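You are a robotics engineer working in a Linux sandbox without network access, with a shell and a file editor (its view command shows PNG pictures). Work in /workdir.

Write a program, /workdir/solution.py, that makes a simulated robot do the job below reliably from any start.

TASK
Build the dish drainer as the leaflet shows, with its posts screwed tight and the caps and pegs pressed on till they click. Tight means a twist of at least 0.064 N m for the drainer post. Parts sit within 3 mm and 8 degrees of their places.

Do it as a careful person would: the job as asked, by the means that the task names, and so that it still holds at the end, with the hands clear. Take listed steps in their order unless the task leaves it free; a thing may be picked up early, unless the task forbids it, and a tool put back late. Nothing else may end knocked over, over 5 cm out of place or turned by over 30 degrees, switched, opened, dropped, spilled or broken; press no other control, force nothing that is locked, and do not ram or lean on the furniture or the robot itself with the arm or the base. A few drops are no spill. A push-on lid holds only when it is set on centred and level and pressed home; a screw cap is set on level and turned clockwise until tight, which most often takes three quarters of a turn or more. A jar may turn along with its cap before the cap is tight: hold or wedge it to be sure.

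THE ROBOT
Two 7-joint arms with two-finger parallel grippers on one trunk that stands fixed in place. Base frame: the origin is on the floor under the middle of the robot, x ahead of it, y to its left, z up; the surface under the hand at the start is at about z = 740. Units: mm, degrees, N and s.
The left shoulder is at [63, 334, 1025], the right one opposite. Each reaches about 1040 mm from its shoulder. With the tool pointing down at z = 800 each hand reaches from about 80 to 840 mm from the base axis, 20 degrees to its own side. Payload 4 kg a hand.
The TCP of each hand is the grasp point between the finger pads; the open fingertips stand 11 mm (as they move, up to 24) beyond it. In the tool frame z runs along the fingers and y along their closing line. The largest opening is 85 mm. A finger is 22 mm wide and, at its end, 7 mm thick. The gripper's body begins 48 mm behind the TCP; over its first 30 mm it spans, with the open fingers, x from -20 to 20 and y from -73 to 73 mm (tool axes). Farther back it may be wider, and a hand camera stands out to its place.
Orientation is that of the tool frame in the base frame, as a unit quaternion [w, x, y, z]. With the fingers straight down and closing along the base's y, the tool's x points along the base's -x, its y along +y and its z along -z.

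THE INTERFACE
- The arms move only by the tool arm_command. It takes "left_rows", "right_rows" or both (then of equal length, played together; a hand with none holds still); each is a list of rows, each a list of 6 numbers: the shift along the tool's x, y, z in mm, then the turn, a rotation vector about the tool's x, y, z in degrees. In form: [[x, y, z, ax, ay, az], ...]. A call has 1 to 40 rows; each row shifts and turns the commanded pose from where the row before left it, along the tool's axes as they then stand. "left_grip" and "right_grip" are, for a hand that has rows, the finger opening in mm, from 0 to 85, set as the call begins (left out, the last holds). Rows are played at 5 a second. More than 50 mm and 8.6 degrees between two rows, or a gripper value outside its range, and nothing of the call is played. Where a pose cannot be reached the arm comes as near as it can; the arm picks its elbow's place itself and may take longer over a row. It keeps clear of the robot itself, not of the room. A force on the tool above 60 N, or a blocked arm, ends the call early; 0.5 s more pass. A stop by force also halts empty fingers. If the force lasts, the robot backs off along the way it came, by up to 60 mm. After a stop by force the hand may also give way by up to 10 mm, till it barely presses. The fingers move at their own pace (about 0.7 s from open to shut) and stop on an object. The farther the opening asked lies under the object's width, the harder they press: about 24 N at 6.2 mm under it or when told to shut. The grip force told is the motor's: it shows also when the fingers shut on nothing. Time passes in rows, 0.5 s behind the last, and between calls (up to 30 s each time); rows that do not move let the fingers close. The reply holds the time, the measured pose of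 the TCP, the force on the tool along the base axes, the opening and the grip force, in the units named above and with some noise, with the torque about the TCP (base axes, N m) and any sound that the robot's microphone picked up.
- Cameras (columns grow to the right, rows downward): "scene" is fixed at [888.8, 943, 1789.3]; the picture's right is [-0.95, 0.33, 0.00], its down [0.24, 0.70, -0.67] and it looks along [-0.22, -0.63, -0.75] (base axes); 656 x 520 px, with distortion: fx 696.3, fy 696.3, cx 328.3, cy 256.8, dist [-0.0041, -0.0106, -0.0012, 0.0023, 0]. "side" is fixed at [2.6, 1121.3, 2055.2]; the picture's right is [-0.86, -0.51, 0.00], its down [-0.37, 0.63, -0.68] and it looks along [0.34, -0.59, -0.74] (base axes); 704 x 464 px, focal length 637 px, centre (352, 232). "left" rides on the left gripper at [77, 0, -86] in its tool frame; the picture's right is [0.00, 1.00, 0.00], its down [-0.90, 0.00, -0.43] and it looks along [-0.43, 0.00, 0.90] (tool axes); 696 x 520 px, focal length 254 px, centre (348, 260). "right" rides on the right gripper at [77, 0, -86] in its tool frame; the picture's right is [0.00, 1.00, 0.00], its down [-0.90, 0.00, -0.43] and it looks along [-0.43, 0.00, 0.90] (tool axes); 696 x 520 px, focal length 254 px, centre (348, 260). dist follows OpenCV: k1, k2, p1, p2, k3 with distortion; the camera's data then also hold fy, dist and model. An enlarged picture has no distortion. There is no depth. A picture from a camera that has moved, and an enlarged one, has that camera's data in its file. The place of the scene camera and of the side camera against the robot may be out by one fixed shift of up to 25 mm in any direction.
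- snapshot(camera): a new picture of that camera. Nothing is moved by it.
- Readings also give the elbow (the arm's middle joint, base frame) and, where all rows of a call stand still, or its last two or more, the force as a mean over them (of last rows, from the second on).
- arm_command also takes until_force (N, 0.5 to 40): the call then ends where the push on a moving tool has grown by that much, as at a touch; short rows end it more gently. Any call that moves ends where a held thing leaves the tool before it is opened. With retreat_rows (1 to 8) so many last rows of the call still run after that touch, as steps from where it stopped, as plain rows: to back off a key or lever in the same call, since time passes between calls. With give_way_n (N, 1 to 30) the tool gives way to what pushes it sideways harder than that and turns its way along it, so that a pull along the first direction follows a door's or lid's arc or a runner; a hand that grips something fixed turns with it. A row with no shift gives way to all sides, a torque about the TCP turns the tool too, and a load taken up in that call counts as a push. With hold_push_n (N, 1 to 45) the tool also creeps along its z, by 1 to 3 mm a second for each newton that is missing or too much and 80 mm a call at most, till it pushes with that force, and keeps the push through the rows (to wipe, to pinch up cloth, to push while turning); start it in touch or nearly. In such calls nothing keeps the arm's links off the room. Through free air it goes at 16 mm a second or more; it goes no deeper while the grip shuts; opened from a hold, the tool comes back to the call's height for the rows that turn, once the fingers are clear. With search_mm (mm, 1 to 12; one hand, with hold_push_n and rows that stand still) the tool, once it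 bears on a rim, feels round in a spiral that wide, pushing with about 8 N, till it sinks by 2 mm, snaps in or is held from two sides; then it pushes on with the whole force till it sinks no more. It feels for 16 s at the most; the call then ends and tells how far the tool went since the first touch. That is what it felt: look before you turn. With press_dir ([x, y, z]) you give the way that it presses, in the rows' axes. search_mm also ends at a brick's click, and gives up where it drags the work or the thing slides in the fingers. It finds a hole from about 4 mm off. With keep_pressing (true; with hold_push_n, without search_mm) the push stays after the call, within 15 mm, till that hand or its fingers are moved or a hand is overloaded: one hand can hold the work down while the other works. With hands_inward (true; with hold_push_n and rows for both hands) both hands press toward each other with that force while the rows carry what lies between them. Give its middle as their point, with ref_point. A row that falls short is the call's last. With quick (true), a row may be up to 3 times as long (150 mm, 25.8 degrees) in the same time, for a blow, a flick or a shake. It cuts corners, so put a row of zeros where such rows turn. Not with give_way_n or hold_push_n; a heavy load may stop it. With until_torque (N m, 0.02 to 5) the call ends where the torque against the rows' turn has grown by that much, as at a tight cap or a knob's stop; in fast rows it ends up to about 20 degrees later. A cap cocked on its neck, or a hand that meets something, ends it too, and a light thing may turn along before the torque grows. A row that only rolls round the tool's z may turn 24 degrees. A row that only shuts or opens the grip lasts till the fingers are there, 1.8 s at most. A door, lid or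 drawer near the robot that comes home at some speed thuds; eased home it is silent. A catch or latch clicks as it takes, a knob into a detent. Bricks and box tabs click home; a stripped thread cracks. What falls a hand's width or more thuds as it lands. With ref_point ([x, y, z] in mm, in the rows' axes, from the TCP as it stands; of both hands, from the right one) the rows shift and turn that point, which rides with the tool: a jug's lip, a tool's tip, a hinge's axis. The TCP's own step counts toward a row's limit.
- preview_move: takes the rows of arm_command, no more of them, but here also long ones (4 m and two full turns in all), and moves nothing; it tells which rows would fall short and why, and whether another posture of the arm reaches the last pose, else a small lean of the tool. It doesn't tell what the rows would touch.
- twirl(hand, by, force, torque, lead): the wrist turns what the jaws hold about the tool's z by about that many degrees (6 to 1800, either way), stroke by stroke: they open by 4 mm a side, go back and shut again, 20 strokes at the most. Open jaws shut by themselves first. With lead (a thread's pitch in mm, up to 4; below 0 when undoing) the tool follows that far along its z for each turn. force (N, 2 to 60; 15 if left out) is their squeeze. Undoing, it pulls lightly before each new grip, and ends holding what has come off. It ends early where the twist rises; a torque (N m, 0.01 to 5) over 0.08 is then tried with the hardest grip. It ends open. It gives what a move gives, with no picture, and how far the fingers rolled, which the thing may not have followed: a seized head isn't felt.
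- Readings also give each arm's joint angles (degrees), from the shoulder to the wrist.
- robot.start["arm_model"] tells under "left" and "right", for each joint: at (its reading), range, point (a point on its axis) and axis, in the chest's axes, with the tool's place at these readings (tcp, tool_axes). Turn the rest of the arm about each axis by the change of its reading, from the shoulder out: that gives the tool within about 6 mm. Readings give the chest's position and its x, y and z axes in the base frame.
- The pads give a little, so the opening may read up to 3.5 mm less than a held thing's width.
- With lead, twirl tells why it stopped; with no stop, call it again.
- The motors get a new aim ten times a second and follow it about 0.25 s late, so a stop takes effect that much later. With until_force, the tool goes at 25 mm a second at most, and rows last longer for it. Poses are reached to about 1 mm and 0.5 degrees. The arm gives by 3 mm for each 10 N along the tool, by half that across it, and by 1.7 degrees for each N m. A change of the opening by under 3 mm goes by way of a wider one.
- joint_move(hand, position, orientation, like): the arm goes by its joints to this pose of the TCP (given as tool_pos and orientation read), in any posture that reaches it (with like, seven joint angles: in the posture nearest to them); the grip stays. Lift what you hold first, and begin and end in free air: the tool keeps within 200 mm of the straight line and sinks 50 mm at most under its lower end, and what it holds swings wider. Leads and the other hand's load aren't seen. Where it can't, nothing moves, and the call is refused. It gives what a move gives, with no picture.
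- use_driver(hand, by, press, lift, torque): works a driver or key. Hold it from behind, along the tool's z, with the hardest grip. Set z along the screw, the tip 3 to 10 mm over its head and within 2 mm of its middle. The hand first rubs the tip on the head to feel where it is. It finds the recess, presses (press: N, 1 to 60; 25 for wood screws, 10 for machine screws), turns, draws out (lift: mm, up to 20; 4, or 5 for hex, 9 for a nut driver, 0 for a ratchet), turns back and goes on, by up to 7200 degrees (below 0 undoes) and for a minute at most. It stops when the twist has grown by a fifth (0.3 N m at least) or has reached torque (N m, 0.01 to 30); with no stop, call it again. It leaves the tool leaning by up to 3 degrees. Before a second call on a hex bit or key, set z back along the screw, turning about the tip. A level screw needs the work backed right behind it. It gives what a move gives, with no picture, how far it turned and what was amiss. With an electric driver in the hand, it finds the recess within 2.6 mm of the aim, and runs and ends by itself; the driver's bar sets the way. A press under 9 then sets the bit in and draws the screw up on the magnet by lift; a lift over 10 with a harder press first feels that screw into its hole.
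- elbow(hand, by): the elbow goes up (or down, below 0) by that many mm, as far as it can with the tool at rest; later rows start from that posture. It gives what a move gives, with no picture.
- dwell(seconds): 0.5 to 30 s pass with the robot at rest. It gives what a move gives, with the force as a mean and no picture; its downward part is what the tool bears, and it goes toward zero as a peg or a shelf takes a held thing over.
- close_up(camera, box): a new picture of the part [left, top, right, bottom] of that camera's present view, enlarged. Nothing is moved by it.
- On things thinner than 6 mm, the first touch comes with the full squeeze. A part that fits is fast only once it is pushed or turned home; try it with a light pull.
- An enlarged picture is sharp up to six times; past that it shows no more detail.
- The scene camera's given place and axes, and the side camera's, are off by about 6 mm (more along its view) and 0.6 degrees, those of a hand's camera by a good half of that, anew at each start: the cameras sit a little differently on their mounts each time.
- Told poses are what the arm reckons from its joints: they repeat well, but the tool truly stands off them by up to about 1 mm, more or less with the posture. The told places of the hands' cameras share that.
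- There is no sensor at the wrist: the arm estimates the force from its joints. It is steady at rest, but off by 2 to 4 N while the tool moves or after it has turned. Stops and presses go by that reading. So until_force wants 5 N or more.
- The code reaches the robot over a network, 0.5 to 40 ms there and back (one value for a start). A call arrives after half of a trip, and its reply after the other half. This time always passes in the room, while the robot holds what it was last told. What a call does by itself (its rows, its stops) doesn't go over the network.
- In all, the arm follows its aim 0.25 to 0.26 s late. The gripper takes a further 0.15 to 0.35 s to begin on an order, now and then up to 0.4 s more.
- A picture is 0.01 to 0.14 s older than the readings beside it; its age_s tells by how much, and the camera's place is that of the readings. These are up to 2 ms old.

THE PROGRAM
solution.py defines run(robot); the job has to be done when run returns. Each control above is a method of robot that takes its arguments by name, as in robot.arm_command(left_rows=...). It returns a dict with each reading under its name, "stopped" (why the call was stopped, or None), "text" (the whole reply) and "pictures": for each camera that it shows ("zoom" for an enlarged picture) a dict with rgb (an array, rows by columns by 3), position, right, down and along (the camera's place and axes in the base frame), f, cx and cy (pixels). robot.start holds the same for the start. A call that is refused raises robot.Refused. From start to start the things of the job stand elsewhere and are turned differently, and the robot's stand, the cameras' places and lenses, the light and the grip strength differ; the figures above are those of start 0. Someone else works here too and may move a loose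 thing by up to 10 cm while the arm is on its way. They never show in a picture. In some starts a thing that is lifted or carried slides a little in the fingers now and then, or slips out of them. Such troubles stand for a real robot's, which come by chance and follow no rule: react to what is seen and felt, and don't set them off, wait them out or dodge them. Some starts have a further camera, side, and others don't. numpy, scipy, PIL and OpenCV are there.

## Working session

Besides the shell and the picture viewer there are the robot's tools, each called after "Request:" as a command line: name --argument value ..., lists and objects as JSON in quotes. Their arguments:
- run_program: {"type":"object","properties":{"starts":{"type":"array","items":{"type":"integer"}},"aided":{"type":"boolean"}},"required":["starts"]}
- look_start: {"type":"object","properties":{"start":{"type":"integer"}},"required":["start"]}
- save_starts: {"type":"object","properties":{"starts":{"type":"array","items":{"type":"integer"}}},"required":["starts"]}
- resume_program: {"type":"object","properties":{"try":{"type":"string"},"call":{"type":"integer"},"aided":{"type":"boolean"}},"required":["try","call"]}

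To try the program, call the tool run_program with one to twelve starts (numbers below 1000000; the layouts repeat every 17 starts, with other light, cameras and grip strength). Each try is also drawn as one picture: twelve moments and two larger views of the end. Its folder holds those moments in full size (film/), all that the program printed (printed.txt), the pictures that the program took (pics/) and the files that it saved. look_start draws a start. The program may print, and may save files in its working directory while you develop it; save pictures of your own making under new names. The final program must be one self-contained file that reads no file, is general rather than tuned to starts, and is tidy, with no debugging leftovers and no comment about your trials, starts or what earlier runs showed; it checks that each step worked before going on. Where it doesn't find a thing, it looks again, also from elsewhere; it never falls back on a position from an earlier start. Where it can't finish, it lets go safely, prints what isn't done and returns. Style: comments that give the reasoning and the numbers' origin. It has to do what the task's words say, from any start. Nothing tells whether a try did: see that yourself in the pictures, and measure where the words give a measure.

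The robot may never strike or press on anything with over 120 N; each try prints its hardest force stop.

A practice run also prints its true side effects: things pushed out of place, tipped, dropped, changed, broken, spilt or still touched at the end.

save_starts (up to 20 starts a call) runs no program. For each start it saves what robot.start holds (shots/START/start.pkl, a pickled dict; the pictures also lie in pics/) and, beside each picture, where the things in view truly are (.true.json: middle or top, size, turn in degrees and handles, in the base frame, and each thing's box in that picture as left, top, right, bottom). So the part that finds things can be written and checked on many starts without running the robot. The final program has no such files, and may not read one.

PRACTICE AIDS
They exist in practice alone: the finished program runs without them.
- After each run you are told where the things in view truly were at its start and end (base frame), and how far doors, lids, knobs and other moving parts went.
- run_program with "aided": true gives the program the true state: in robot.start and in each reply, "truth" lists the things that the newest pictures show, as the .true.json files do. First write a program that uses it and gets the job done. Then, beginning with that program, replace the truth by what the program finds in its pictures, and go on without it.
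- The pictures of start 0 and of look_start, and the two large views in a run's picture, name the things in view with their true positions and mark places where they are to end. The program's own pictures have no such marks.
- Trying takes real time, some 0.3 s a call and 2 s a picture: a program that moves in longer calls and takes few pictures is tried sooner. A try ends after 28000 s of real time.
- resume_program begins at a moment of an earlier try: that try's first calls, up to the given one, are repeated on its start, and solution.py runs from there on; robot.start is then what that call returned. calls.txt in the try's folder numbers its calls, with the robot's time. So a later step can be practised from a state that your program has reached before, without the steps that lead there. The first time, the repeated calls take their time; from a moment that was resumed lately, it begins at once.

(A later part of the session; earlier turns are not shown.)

Request:
run_program --starts '[68,69,70,71,72,74,76,77,78,81,83,84]'

```text
start 68: the program ran to its end; ended at 1317 s after 868 calls; force stops 0; side effects: none; picture: runs/026_start68/film.png
truly, at the start (base frame, mm): drainer base middle [604.0, 0.0, 753.0], turned -11.0 degrees; plate hoop middle [605.0, 424.0, 789.0], turned -90.0 degrees; plate hoop middle [605.0, 382.0, 789.0], turned -90.0 degrees; plate hoop middle [605.0, 340.0, 789.0], turned -90.0 degrees; plate hoop middle [605.0, 298.0, 789.0], turned -90.0 degrees; plate hoop middle [605.0, 256.0, 789.0], turned -90.0 degrees; drainer shelf middle [780.0, -267.0, 757.0], turned -85.0 degrees; cutlery cup middle [406.0, -243.0, 783.0], turned 153.0 degrees; drainer post middle [725.0, 422.0, 812.0], turned -90.0 degrees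; ball cap middle [437.0, 241.0, 751.0], turned 39.0 degrees; drainer post middle [725.0, 367.0, 812.0], turned -90.0 degrees; ball cap middle [640.0, 500.0, 751.0], turned -53.0 degrees; drainer post middle [725.0, 312.0, 812.0], turned -90.0 degrees; ball cap middle [466.0, 450.0, 759.0], turned 72.0 degrees; drainer post middle [725.0, 257.0, 812.0], turned -90.0 degrees; ball cap middle [638.0, 223.0, 759.0], turned -147.0 degrees
truly, at the end (base frame, mm): drainer base middle [602.0, 2.0, 753.0], turned -11.0 degrees; plate hoop middle [467.0, 28.0, 793.0], turned 169.0 degrees; plate hoop middle [497.0, 22.0, 793.0], turned 169.0 degrees; plate hoop middle [528.0, 17.0, 793.0], turned 169.0 degrees; plate hoop middle [559.0, 11.0, 793.0], turned 169.0 degrees; plate hoop middle [589.0, 5.0, 793.0], turned 169.0 degrees; drainer shelf middle [691.0, -15.0, 879.0], turned -11.0 degrees; cutlery cup middle [691.0, -15.0, 853.0], turned 177.0 degrees; drainer post middle [658.0, 81.0, 822.0], turned -114.0 degrees; ball cap middle [755.0, 62.0, 883.0], turned 28.0 degrees; drainer post middle [625.0, -92.0, 822.0], turned -118.0 degrees; ball cap middle [658.0, 81.0, 883.0], turned -107.0 degrees; drainer post middle [755.0, 62.0, 822.0], turned -109.0 degrees; ball cap middle [625.0, -92.0, 883.0], turned 34.0 degrees; drainer post middle [721.0, -111.0, 822.0], turned -77.0 degrees; ball cap middle [721.0, -111.0, 883.0], turned -166.0 degrees
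Setback: the cup is not home in its seat.
The dish drainer is built.
end t 1317 real 2434 calls 868

start 69: the program ran to its end; ended at 1180 s after 773 calls; force stops 0; side effects: none; picture: runs/026_start69/film.png
truly, at the start (base frame, mm): drainer base middle [516.0, -131.0, 753.0], turned -90.0 degrees; plate hoop middle [528.0, 267.0, 789.0], turned -89.0 degrees; plate hoop middle [528.0, 225.0, 789.0], turned -89.0 degrees; plate hoop middle [529.0, 183.0, 789.0], turned -89.0 degrees; plate hoop middle [529.0, 141.0, 789.0], turned -89.0 degrees; plate hoop middle [530.0, 99.0, 789.0], turned -89.0 degrees; drainer shelf middle [490.0, -389.0, 767.0], turned -89.0 degrees; cutlery cup middle [699.0, -485.0, 783.0], turned -131.0 degrees; drainer post middle [648.0, 267.0, 812.0], turned -89.0 degrees; ball cap middle [410.0, 361.0, 751.0], turned 170.0 degrees; drainer post middle [648.0, 212.0, 812.0], turned -89.0 degrees; ball cap middle [489.0, 332.0, 751.0], turned -102.0 degrees; drainer post middle [649.0, 158.0, 812.0], turned -89.0 degrees; ball cap middle [373.0, -162.0, 751.0], turned -19.0 degrees; drainer post middle [650.0, 103.0, 812.0], turned -89.0 degrees; ball cap middle [593.0, 386.0, 751.0], turned 101.0 degrees
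truly, at the end (base frame, mm): drainer base middle [514.0, -134.0, 753.0], turned -91.0 degrees; plate hoop middle [515.0, -120.0, 793.0], turned -91.0 degrees; plate hoop middle [515.0, -89.0, 793.0], turned -91.0 degrees; plate hoop middle [516.0, -58.0, 793.0], turned -91.0 degrees; plate hoop middle [516.0, -27.0, 793.0], turned -91.0 degrees; plate hoop middle [517.0, 4.0, 793.0], turned -91.0 degrees; drainer shelf middle [513.0, -223.0, 879.0], turned -91.0 degrees; cutlery cup middle [513.0, -223.0, 853.0], turned -98.0 degrees; drainer post middle [601.0, -176.0, 822.0], turned -120.0 degrees; ball cap middle [425.0, -172.0, 883.0], turned 123.0 degrees; drainer post middle [425.0, -172.0, 822.0], turned -136.0 degrees; ball cap middle [599.0, -274.0, 883.0], turned -176.0 degrees; drainer post middle [599.0, -274.0, 822.0], turned -133.0 degrees; ball cap middle [423.0, -270.0, 883.0], turned -61.0 degrees; drainer post middle [423.0, -270.0, 822.0], turned -143.0 degrees; ball cap middle [601.0, -176.0, 883.0], turned 58.0 degrees
The dish drainer is built.
end t 1180 real 2140 calls 773

start 70: the program ran to its end; ended at 1147 s after 772 calls; force stops 0; side effects: none; picture: runs/026_start70/film.png
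truly, at the start (base frame, mm): drainer base middle [452.0, 68.0, 753.0], turned -89.0 degrees; plate hoop middle [430.0, 464.0, 789.0], turned -90.0 degrees; plate hoop middle [430.0, 422.0, 789.0], turned -90.0 degrees; plate hoop middle [430.0, 380.0, 789.0], turned -90.0 degrees; plate hoop middle [429.0, 338.0, 789.0], turned -90.0 degrees; plate hoop middle [429.0, 296.0, 789.0], turned -90.0 degrees; drainer shelf middle [309.0, -209.0, 761.0], turned 91.0 degrees; cutlery cup middle [421.0, -409.0, 783.0], turned 104.0 degrees; drainer post middle [550.0, 462.0, 812.0], turned -90.0 degrees; ball cap middle [304.0, 525.0, 751.0], turned 108.0 degrees; drainer post middle [550.0, 407.0, 812.0], turned -90.0 degrees; ball cap middle [282.0, 152.0, 751.0], turned 157.0 degrees; drainer post middle [550.0, 352.0, 812.0], turned -90.0 degrees; ball cap middle [281.0, 83.0, 751.0], turned -4.0 degrees; drainer post middle [549.0, 297.0, 812.0], turned -90.0 degrees; ball cap middle [244.0, -45.0, 751.0], turned -113.0 degrees
truly, at the end (base frame, mm): drainer base middle [452.0, 68.0, 753.0], turned -89.0 degrees; plate hoop middle [451.0, 82.0, 793.0], turned -89.0 degrees; plate hoop middle [451.0, 113.0, 793.0], turned -88.0 degrees; plate hoop middle [450.0, 143.0, 793.0], turned -89.0 degrees; plate hoop middle [449.0, 175.0, 793.0], turned -89.0 degrees; plate hoop middle [448.0, 206.0, 793.0], turned -89.0 degrees; drainer shelf middle [454.0, -21.0, 879.0], turned 91.0 degrees; cutlery cup middle [454.0, -21.0, 853.0], turned 160.0 degrees; drainer post middle [540.0, 30.0, 822.0], turned -127.0 degrees; ball cap middle [367.0, -72.0, 883.0], turned -1.0 degrees; drainer post middle [364.0, 26.0, 822.0], turned -137.0 degrees; ball cap middle [543.0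, -68.0, 883.0], turned 115.0 degrees; drainer post middle [543.0, -68.0, 822.0], turned -119.0 degrees; ball cap middle [540.0, 30.0, 883.0], turned 7.0 degrees; drainer post middle [367.0, -72.0, 822.0], turned -126.0 degrees; ball cap middle [364.0, 26.0, 883.0], turned -112.0 degrees
The dish drainer is built.
end t 1147 real 2086 calls 772

start 71: the program ran to its end; ended at 1293 s after 868 calls; force stops 0; side effects: none; picture: runs/026_start71/film.png
truly, at the start (base frame, mm): drainer base middle [424.0, -56.0, 753.0], turned -90.0 degrees; plate hoop middle [405.0, 324.0, 789.0], turned -90.0 degrees; plate hoop middle [405.0, 282.0, 789.0], turned -90.0 degrees; plate hoop middle [405.0, 240.0, 789.0], turned -90.0 degrees; plate hoop middle [405.0, 198.0, 789.0], turned -90.0 degrees; plate hoop middle [405.0, 156.0, 789.0], turned -90.0 degrees; drainer shelf middle [429.0, -345.0, 767.0], turned 100.0 degrees; cutlery cup middle [542.0, -563.0, 783.0], turned -175.0 degrees; drainer post middle [525.0, 323.0, 812.0], turned -90.0 degrees; ball cap middle [236.0, 360.0, 751.0], turned -113.0 degrees; drainer post middle [525.0, 268.0, 812.0], turned -90.0 degrees; ball cap middle [362.0, 357.0, 759.0], turned 75.0 degrees; drainer post middle [525.0, 213.0, 812.0], turned -90.0 degrees; ball cap middle [492.0, 208.0, 759.0], turned -145.0 degrees; drainer post middle [525.0, 158.0, 812.0], turned -90.0 degrees; ball cap middle [395.0, 458.0, 751.0], turned 94.0 degrees
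truly, at the end (base frame, mm): drainer base middle [424.0, -56.0, 753.0], turned -90.0 degrees; plate hoop middle [424.0, -42.0, 793.0], turned -90.0 degrees; plate hoop middle [424.0, -13.0, 793.0], turned -90.0 degrees; plate hoop middle [424.0, 19.0, 793.0], turned -90.0 degrees; plate hoop middle [424.0, 51.0, 793.0], turned -90.0 degrees; plate hoop middle [424.0, 82.0, 793.0], turned -90.0 degrees; drainer shelf middle [423.0, -146.0, 879.0], turned 90.0 degrees; cutlery cup middle [423.0, -147.0, 853.0], turned -130.0 degrees; drainer post middle [512.0, -96.0, 822.0], turned -131.0 degrees; ball cap middle [336.0, -96.0, 883.0], turned 131.0 degrees; drainer post middle [336.0, -96.0, 822.0], turned -135.0 degrees; ball cap middle [512.0, -194.0, 883.0], turned 62.0 degrees; drainer post middle [512.0, -194.0, 822.0], turned -116.0 degrees; ball cap middle [336.0, -194.0, 883.0], turned 173.0 degrees; drainer post middle [336.0, -194.0, 822.0], turned -129.0 degrees; ball cap middle [512.0, -96.0, 883.0], turned 52.0 degrees
Setback: the left hand stopped in row 3 (left hand): the held thing left the tool; the commanded pose is now the measured one.
Setback: the left hand stopped in row 7 (left hand): the held thing left the tool; the commanded pose is now the measured one.
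Setback: joint_move was refused: it found no way there; nothing moved.
The dish drainer is built.
end t 1293 real 2299 calls 867

start 72: the program ran to its end; ended at 1232 s after 826 calls; force stops 0; side effects: none; picture: runs/026_start72/film.png
truly, at the start (base frame, mm): drainer base middle [397.0, -60.0, 753.0], turned 18.0 degrees; plate hoop middle [405.0, 324.0, 789.0], turned -90.0 degrees; plate hoop middle [405.0, 282.0, 789.0], turned -90.0 degrees; plate hoop middle [405.0, 240.0, 789.0], turned -90.0 degrees; plate hoop middle [405.0, 198.0, 789.0], turned -90.0 degrees; plate hoop middle [405.0, 156.0, 789.0], turned -90.0 degrees; drainer shelf middle [387.0, -345.0, 767.0], turned -103.0 degrees; cutlery cup middle [528.0, -487.0, 791.0], turned 126.0 degrees; drainer post middle [525.0, 322.0, 812.0], turned -90.0 degrees; ball cap middle [576.0, 270.0, 751.0], turned 122.0 degrees; drainer post middle [525.0, 267.0, 812.0], turned -90.0 degrees; ball cap middle [329.0, 396.0, 751.0], turned -76.0 degrees; drainer post middle [525.0, 212.0, 812.0], turned -90.0 degrees; ball cap middle [244.0, 107.0, 749.0], turned -37.0 degrees; drainer post middle [525.0, 157.0, 812.0], turned -90.0 degrees; ball cap middle [312.0, 195.0, 759.0], turned 152.0 degrees
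truly, at the end (base frame, mm): drainer base middle [396.0, -60.0, 753.0], turned 18.0 degrees; plate hoop middle [383.0, -64.0, 793.0], turned -162.0 degrees; plate hoop middle [353.0, -73.0, 793.0], turned -162.0 degrees; plate hoop middle [324.0, -83.0, 793.0], turned -162.0 degrees; plate hoop middle [295.0, -92.0, 793.0], turned -162.0 degrees; plate hoop middle [265.0, -102.0, 793.0], turned -162.0 degrees; drainer shelf middle [482.0, -32.0, 879.0], turned 18.0 degrees; cutlery cup middle [482.0, -32.0, 853.0], turned -175.0 degrees; drainer post middle [407.0, 36.0, 822.0], turned -124.0 degrees; ball cap middle [555.0, -101.0, 883.0], turned 165.0 degrees; drainer post middle [461.0, -131.0, 822.0], turned -128.0 degrees; ball cap middle [407.0, 36.0, 883.0], turned -100.0 degrees; drainer post middle [500.0, 67.0, 822.0], turned -96.0 degrees; ball cap middle [461.0, -131.0, 883.0], turned -102.0 degrees; drainer post middle [555.0, -101.0, 822.0], turned -108.0 degrees; ball cap middle [500.0, 67.0, 883.0], turned 126.0 degrees
The dish drainer is built.
end t 1232 real 2253 calls 826

start 74: the program ran to its end; ended at 1162 s after 793 calls; force stops 0; side effects: none; picture: runs/026_start74/film.png
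truly, at the start (base frame, mm): drainer base middle [439.0, 19.0, 753.0], turned -91.0 degrees; plate hoop middle [405.0, 424.0, 789.0], turned -90.0 degrees; plate hoop middle [405.0, 382.0, 789.0], turned -90.0 degrees; plate hoop middle [405.0, 340.0, 789.0], turned -90.0 degrees; plate hoop middle [405.0, 298.0, 789.0], turned -90.0 degrees; plate hoop middle [405.0, 256.0, 789.0], turned -90.0 degrees; drainer shelf middle [415.0, -230.0, 767.0], turned -90.0 degrees; cutlery cup middle [261.0, -384.0, 783.0], turned 178.0 degrees; drainer post middle [525.0, 422.0, 812.0], turned -90.0 degrees; ball cap middle [341.0, 478.0, 749.0], turned -10.0 degrees; drainer post middle [525.0, 367.0, 812.0], turned -90.0 degrees; ball cap middle [232.0, 324.0, 751.0], turned 83.0 degrees; drainer post middle [525.0, 312.0, 812.0], turned -90.0 degrees; ball cap middle [579.0, 423.0, 751.0], turned 90.0 degrees; drainer post middle [525.0, 257.0, 812.0], turned -90.0 degrees; ball cap middle [454.0, 541.0, 751.0], turned -100.0 degrees
truly, at the end (base frame, mm): drainer base middle [437.0, 19.0, 753.0], turned -92.0 degrees; plate hoop middle [438.0, 33.0, 793.0], turned -92.0 degrees; plate hoop middle [439.0, 64.0, 793.0], turned -92.0 degrees; plate hoop middle [440.0, 95.0, 793.0], turned -92.0 degrees; plate hoop middle [441.0, 126.0, 793.0], turned -92.0 degrees; plate hoop middle [442.0, 157.0, 793.0], turned -92.0 degrees; drainer shelf middle [434.0, -70.0, 879.0], turned -92.0 degrees; cutlery cup middle [433.0, -70.0, 853.0], turned 172.0 degrees; drainer post middle [524.0, -24.0, 822.0], turned -144.0 degrees; ball cap middle [348.0, -18.0, 883.0], turned -16.0 degrees; drainer post middle [348.0, -18.0, 822.0], turned -142.0 degrees; ball cap middle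 [345.0, -116.0, 883.0], turned 73.0 degrees; drainer post middle [520.0, -122.0, 822.0], turned -131.0 degrees; ball cap middle [520.0, -122.0, 883.0], turned -49.0 degrees; drainer post middle [345.0, -116.0, 822.0], turned -133.0 degrees; ball cap middle [524.0, -24.0, 883.0], turned 173.0 degrees
The dish drainer is built.
end t 1162 real 2139 calls 793

start 76: the program ran to its end; ended at 1105 s after 761 calls; force stops 0; side effects: none; picture: runs/026_start76/film.png
truly, at the start (base frame, mm): drainer base middle [455.0, 115.0, 753.0], turned 179.0 degrees; plate hoop middle [461.0, 467.0, 789.0], turned -91.0 degrees; plate hoop middle [460.0, 425.0, 789.0], turned -91.0 degrees; plate hoop middle [459.0, 383.0, 789.0], turned -91.0 degrees; plate hoop middle [458.0, 341.0, 789.0], turned -91.0 degrees; plate hoop middle [457.0, 299.0, 789.0], turned -91.0 degrees; drainer shelf middle [418.0, -80.0, 760.0], turned 89.0 degrees; cutlery cup middle [490.0, -332.0, 791.0], turned 177.0 degrees; drainer post middle [581.0, 462.0, 812.0], turned -91.0 degrees; ball cap middle [566.0, 520.0, 751.0], turned -49.0 degrees; drainer post middle [580.0, 407.0, 812.0], turned -91.0 degrees; ball cap middle [540.0, 441.0, 759.0], turned -176.0 degrees; drainer post middle [578.0, 352.0, 812.0], turned -91.0 degrees; ball cap middle [483.0, 555.0, 751.0], turned -73.0 degrees; drainer post middle [577.0, 297.0, 812.0], turned -91.0 degrees; ball cap middle [389.0, 490.0, 759.0], turned 9.0 degrees
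truly, at the end (base frame, mm): drainer base middle [454.0, 114.0, 753.0], turned 179.0 degrees; plate hoop middle [468.0, 114.0, 793.0], turned 179.0 degrees; plate hoop middle [499.0, 113.0, 793.0], turned 179.0 degrees; plate hoop middle [530.0, 113.0, 793.0], turned 179.0 degrees; plate hoop middle [563.0, 113.0, 793.0], turned 179.0 degrees; plate hoop middle [592.0, 113.0, 793.0], turned 179.0 degrees; drainer shelf middle [365.0, 115.0, 879.0], turned 179.0 degrees; cutlery cup middle [365.0, 115.0, 853.0], turned -133.0 degrees; drainer post middle [317.0, 204.0, 822.0], turned -134.0 degrees; ball cap middle [317.0, 204.0, 883.0], turned -87.0 degrees; drainer post middle [315.0, 28.0, 822.0], turned -145.0 degrees; ball cap middle [413.0, 26.0, 883.0], turned 111.0 degrees; drainer post middle [415.0, 202.0, 822.0], turned -107.0 degrees; ball cap middle [315.0, 28.0, 883.0], turned -167.0 degrees; drainer post middle [413.0, 26.0, 822.0], turned -125.0 degrees; ball cap middle [415.0, 202.0, 883.0], turned -18.0 degrees
The dish drainer is built.
end t 1105 real 2008 calls 761

start 77: the program ran to its end; ended at 1157 s after 790 calls; force stops 0; side effects: none; picture: runs/026_start77/film.png
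truly, at the start (base frame, mm): drainer base middle [435.0, -33.0, 753.0], turned -90.0 degrees; plate hoop middle [405.0, 374.0, 789.0], turned -90.0 degrees; plate hoop middle [405.0, 332.0, 789.0], turned -90.0 degrees; plate hoop middle [405.0, 290.0, 789.0], turned -90.0 degrees; plate hoop middle [405.0, 248.0, 789.0], turned -90.0 degrees; plate hoop middle [405.0, 206.0, 789.0], turned -90.0 degrees; drainer shelf middle [415.0, -280.0, 767.0], turned -90.0 degrees; cutlery cup middle [689.0, -355.0, 783.0], turned 115.0 degrees; drainer post middle [525.0, 372.0, 812.0], turned -90.0 degrees; ball cap middle [660.0, 431.0, 751.0], turned -152.0 degrees; drainer post middle [525.0, 317.0, 812.0], turned -90.0 degrees; ball cap middle [510.0, 445.0, 751.0], turned -135.0 degrees; drainer post middle [525.0, 262.0, 812.0], turned -90.0 degrees; ball cap middle [328.0, 477.0, 751.0], turned -29.0 degrees; drainer post middle [525.0, 207.0, 812.0], turned -90.0 degrees; ball cap middle [240.0, -42.0, 751.0], turned -148.0 degrees
truly, at the end (base frame, mm): drainer base middle [431.0, -35.0, 753.0], turned -90.0 degrees; plate hoop middle [431.0, -19.0, 793.0], turned -90.0 degrees; plate hoop middle [432.0, 10.0, 793.0], turned -90.0 degrees; plate hoop middle [432.0, 38.0, 793.0], turned -90.0 degrees; plate hoop middle [432.0, 72.0, 793.0], turned -91.0 degrees; plate hoop middle [432.0, 103.0, 793.0], turned -90.0 degrees; drainer shelf middle [430.0, -125.0, 879.0], turned -90.0 degrees; cutlery cup middle [430.0, -126.0, 853.0], turned 143.0 degrees; drainer post middle [519.0, -75.0, 822.0], turned -127.0 degrees; ball cap middle [519.0, -75.0, 883.0], turned 157.0 degrees; drainer post middle [343.0, -75.0, 822.0], turned -134.0 degrees; ball cap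 middle [519.0, -173.0, 883.0], turned 177.0 degrees; drainer post middle [519.0, -173.0, 822.0], turned -128.0 degrees; ball cap middle [343.0, -75.0, 883.0], turned -116.0 degrees; drainer post middle [343.0, -173.0, 822.0], turned -130.0 degrees; ball cap middle [343.0, -173.0, 883.0], turned 149.0 degrees
The dish drainer is built.
end t 1157 real 2205 calls 790

start 78: the program ran to its end; ended at 1337 s after 885 calls; force stops 0; side effects: none; picture: runs/026_start78/film.png
truly, at the start (base frame, mm): drainer base middle [614.0, -123.0, 753.0], turned -86.0 degrees; plate hoop middle [555.0, 274.0, 789.0], turned -90.0 degrees; plate hoop middle [555.0, 232.0, 789.0], turned -90.0 degrees; plate hoop middle [555.0, 190.0, 789.0], turned -90.0 degrees; plate hoop middle [555.0, 148.0, 789.0], turned -90.0 degrees; plate hoop middle [555.0, 106.0, 789.0], turned -90.0 degrees; drainer shelf middle [681.0, -540.0, 759.0], turned -23.0 degrees; cutlery cup middle [403.0, -411.0, 783.0], turned 75.0 degrees; drainer post middle [675.0, 273.0, 812.0], turned -90.0 degrees; ball cap middle [565.0, 395.0, 751.0], turned 129.0 degrees; drainer post middle [675.0, 218.0, 812.0], turned -90.0 degrees; ball cap middle [659.0, 404.0, 751.0], turned 143.0 degrees; drainer post middle [675.0, 163.0, 812.0], turned -90.0 degrees; ball cap middle [441.0, -2.0, 751.0], turned 142.0 degrees; drainer post middle [675.0, 108.0, 812.0], turned -90.0 degrees; ball cap middle [708.0, 162.0, 759.0], turned -72.0 degrees
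truly, at the end (base frame, mm): drainer base middle [612.0, -125.0, 753.0], turned -87.0 degrees; plate hoop middle [612.0, -111.0, 793.0], turned -87.0 degrees; plate hoop middle [610.0, -82.0, 793.0], turned -87.0 degrees; plate hoop middle [608.0, -49.0, 793.0], turned -87.0 degrees; plate hoop middle [607.0, -20.0, 793.0], turned -87.0 degrees; plate hoop middle [605.0, 13.0, 793.0], turned -87.0 degrees; drainer shelf middle [617.0, -214.0, 879.0], turned -87.0 degrees; cutlery cup middle [618.0, -214.0, 853.0], turned 104.0 degrees; drainer post middle [702.0, -160.0, 822.0], turned -126.0 degrees; ball cap middle [526.0, -169.0, 883.0], turned 79.0 degrees; drainer post middle [526.0, -169.0, 822.0], turned -121.0 degrees; ball cap middle [702.0, -160.0, 883.0], turned 92.0 degrees; drainer post middle [707.0, -258.0, 822.0], turned -119.0 degrees; ball cap middle [531.0, -267.0, 883.0], turned 87.0 degrees; drainer post middle [531.0, -267.0, 822.0], turned -132.0 degrees; ball cap middle [707.0, -258.0, 883.0], turned -81.0 degrees
Setback: the left hand stopped in row 2 (left hand): the held thing left the tool; the commanded pose is now the measured one.
Setback: the left hand stopped in row 9 (left hand): the held thing left the tool; the commanded pose is now the measured one.
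Setback: the cap is not where it was.
The dish drainer is built.
end t 1337 real 2381 calls 885

start 81: the program ran to its end; ended at 1226 s after 832 calls; force stops 0; side effects: none; picture: runs/026_start81/film.png
truly, at the start (base frame, mm): drainer base middle [500.0, -24.0, 753.0], turned -89.0 degrees; plate hoop middle [505.0, 374.0, 789.0], turned -90.0 degrees; plate hoop middle [505.0, 332.0, 789.0], turned -90.0 degrees; plate hoop middle [505.0, 290.0, 789.0], turned -90.0 degrees; plate hoop middle [505.0, 248.0, 789.0], turned -90.0 degrees; plate hoop middle [505.0, 206.0, 789.0], turned -90.0 degrees; drainer shelf middle [494.0, -283.0, 767.0], turned -94.0 degrees; cutlery cup middle [465.0, -480.0, 786.0], turned 59.0 degrees; drainer post middle [625.0, 372.0, 812.0], turned -90.0 degrees; ball cap middle [370.0, 213.0, 759.0], turned 102.0 degrees; drainer post middle [625.0, 317.0, 812.0], turned -90.0 degrees; ball cap middle [548.0, 479.0, 751.0], turned -67.0 degrees; drainer post middle [625.0, 262.0, 812.0], turned -90.0 degrees; ball cap middle [331.0, 99.0, 751.0], turned -35.0 degrees; drainer post middle [625.0, 207.0, 812.0], turned -90.0 degrees; ball cap middle [356.0, -21.0, 751.0], turned -40.0 degrees
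truly, at the end (base frame, mm): drainer base middle [500.0, -25.0, 753.0], turned -89.0 degrees; plate hoop middle [500.0, -11.0, 793.0], turned -89.0 degrees; plate hoop middle [500.0, 20.0, 793.0], turned -89.0 degrees; plate hoop middle [499.0, 51.0, 793.0], turned -89.0 degrees; plate hoop middle [498.0, 82.0, 793.0], turned -89.0 degrees; plate hoop middle [498.0, 113.0, 793.0], turned -89.0 degrees; drainer shelf middle [503.0, -113.0, 879.0], turned -89.0 degrees; cutlery cup middle [504.0, -113.0, 853.0], turned 105.0 degrees; drainer post middle [589.0, -63.0, 822.0], turned -128.0 degrees; ball cap middle [413.0, -67.0, 883.0], turned 94.0 degrees; drainer post middle [413.0, -67.0, 822.0], turned -125.0 degrees; ball cap middle [589.0, -63.0, 883.0], turned -163.0 degrees; drainer post middle [591.0, -161.0, 822.0], turned -120.0 degrees; ball cap middle [591.0, -161.0, 883.0], turned -58.0 degrees; drainer post middle [415.0, -165.0, 822.0], turned -133.0 degrees; ball cap middle [415.0, -165.0, 883.0], turned -100.0 degrees
Setback: the right hand stopped in row 8 (right hand): the held thing left the tool; the commanded pose is now the measured one.
Setback: the right hand stopped in row 11 (right hand): the held thing left the tool; the commanded pose is now the measured one.
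The dish drainer is built.
end t 1226 real 2234 calls 832

start 83: the program ran to its end; ended at 1616 s after 1076 calls; force stops 0; side effects: none; picture: runs/026_start83/film.png
truly, at the start (base frame, mm): drainer base middle [537.0, 40.0, 753.0], turned -89.0 degrees; plate hoop middle [505.0, 424.0, 789.0], turned -90.0 degrees; plate hoop middle [505.0, 382.0, 789.0], turned -90.0 degrees; plate hoop middle [505.0, 340.0, 789.0], turned -90.0 degrees; plate hoop middle [505.0, 298.0, 789.0], turned -90.0 degrees; plate hoop middle [505.0, 256.0, 789.0], turned -90.0 degrees; drainer shelf middle [464.0, -240.0, 766.0], turned -81.0 degrees; cutlery cup middle [401.0, -440.0, 783.0], turned -134.0 degrees; drainer post middle [625.0, 422.0, 812.0], turned -90.0 degrees; ball cap middle [344.0, 408.0, 751.0], turned 28.0 degrees; drainer post middle [625.0, 367.0, 812.0], turned -90.0 degrees; ball cap middle [350.0, 187.0, 751.0], turned -153.0 degrees; drainer post middle [625.0, 312.0, 812.0], turned -90.0 degrees; ball cap middle [786.0, 361.0, 751.0], turned 112.0 degrees; drainer post middle [625.0, 257.0, 812.0], turned -90.0 degrees; ball cap middle [540.0, 494.0, 751.0], turned 56.0 degrees
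truly, at the end (base frame, mm): drainer base middle [537.0, 50.0, 753.0], turned -88.0 degrees; plate hoop middle [536.0, 66.0, 793.0], turned 92.0 degrees; plate hoop middle [535.0, 94.0, 793.0], turned 92.0 degrees; plate hoop middle [534.0, 125.0, 793.0], turned -88.0 degrees; plate hoop middle [533.0, 159.0, 793.0], turned -88.0 degrees; plate hoop middle [531.0, 190.0, 793.0], turned 92.0 degrees; drainer shelf middle [542.0, -40.0, 879.0], turned -88.0 degrees; cutlery cup middle [542.0, -41.0, 853.0], turned -74.0 degrees; drainer post middle [627.0, 13.0, 822.0], turned -130.0 degrees; ball cap middle [451.0, 6.0, 883.0], turned 29.0 degrees; drainer post middle [451.0, 6.0, 822.0], turned -126.0 degrees; ball cap middle [455.0, -92.0, 883.0], turned -178.0 degrees; drainer post middle [631.0, -85.0, 822.0], turned -117.0 degrees; ball cap middle [631.0, -85.0, 883.0], turned 76.0 degrees; drainer post middle [455.0, -92.0, 822.0], turned -127.0 degrees; ball cap middle [627.0, 13.0, 883.0], turned -2.0 degrees
Setback: the left hand stopped in row 1 (left hand): the held thing left the tool; the commanded pose is now the measured one.
Setback: the left hand stopped in row 3 (left hand): the held thing left the tool; the commanded pose is now the measured one.
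Setback: the left hand stopped in row 7 (left hand): the held thing left the tool; the commanded pose is now the measured one.
Setback: the left hand stopped in row 10 (left hand): the held thing left the tool; the commanded pose is now the measured one.
Setback: the hoop is not in the fingers.
Setback: the left hand stopped in row 19 (left hand): the held thing left the tool; the commanded pose is now the measured one.
Setback: the cup is not where it was.
The dish drainer is built.
end t 1616 real 2793 calls 1076

start 84: the program ran to its end; ended at 1368 s after 896 calls; force stops 0; side effects: none; picture: runs/026_start84/film.png
truly, at the start (base frame, mm): drainer base middle [535.0, -20.0, 753.0], turned -90.0 degrees; plate hoop middle [505.0, 374.0, 789.0], turned -90.0 degrees; plate hoop middle [505.0, 332.0, 789.0], turned -90.0 degrees; plate hoop middle [505.0, 290.0, 789.0], turned -90.0 degrees; plate hoop middle [505.0, 248.0, 789.0], turned -90.0 degrees; plate hoop middle [505.0, 206.0, 789.0], turned -90.0 degrees; drainer shelf middle [500.0, -320.0, 767.0], turned -98.0 degrees; cutlery cup middle [778.0, -449.0, 783.0], turned 123.0 degrees; drainer post middle [625.0, 373.0, 812.0], turned -90.0 degrees; ball cap middle [461.0, 155.0, 749.0], turned -3.0 degrees; drainer post middle [625.0, 318.0, 812.0], turned -90.0 degrees; ball cap middle [335.0, 225.0, 749.0], turned 90.0 degrees; drainer post middle [625.0, 263.0, 812.0], turned -90.0 degrees; ball cap middle [395.0, 99.0, 751.0], turned 148.0 degrees; drainer post middle [625.0, 208.0, 812.0], turned -90.0 degrees; ball cap middle [357.0, -5.0, 751.0], turned -158.0 degrees
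truly, at the end (base frame, mm): drainer base middle [528.0, -26.0, 753.0], turned -92.0 degrees; plate hoop middle [529.0, -12.0, 793.0], turned -92.0 degrees; plate hoop middle [530.0, 19.0, 793.0], turned -92.0 degrees; plate hoop middle [531.0, 50.0, 793.0], turned -92.0 degrees; plate hoop middle [532.0, 81.0, 793.0], turned -93.0 degrees; plate hoop middle [534.0, 112.0, 793.0], turned -93.0 degrees; drainer shelf middle [526.0, -115.0, 879.0], turned -92.0 degrees; cutlery cup middle [526.0, -115.0, 853.0], turned 144.0 degrees; drainer post middle [615.0, -69.0, 822.0], turned -123.0 degrees; ball cap middle [612.0, -167.0, 883.0], turned -3.0 degrees; drainer post middle [439.0, -63.0, 822.0], turned -129.0 degrees; ball cap middle [435.0, -161.0, 883.0], turned -89.0 degrees; drainer post middle [611.0, -167.0, 822.0], turned -110.0 degrees; ball cap middle [439.0, -63.0, 883.0], turned 150.0 degrees; drainer post middle [435.0, -161.0, 822.0], turned -123.0 degrees; ball cap middle [615.0, -69.0, 883.0], turned 177.0 degrees
The dish drainer is built.
end t 1368 real 2349 calls 896
```

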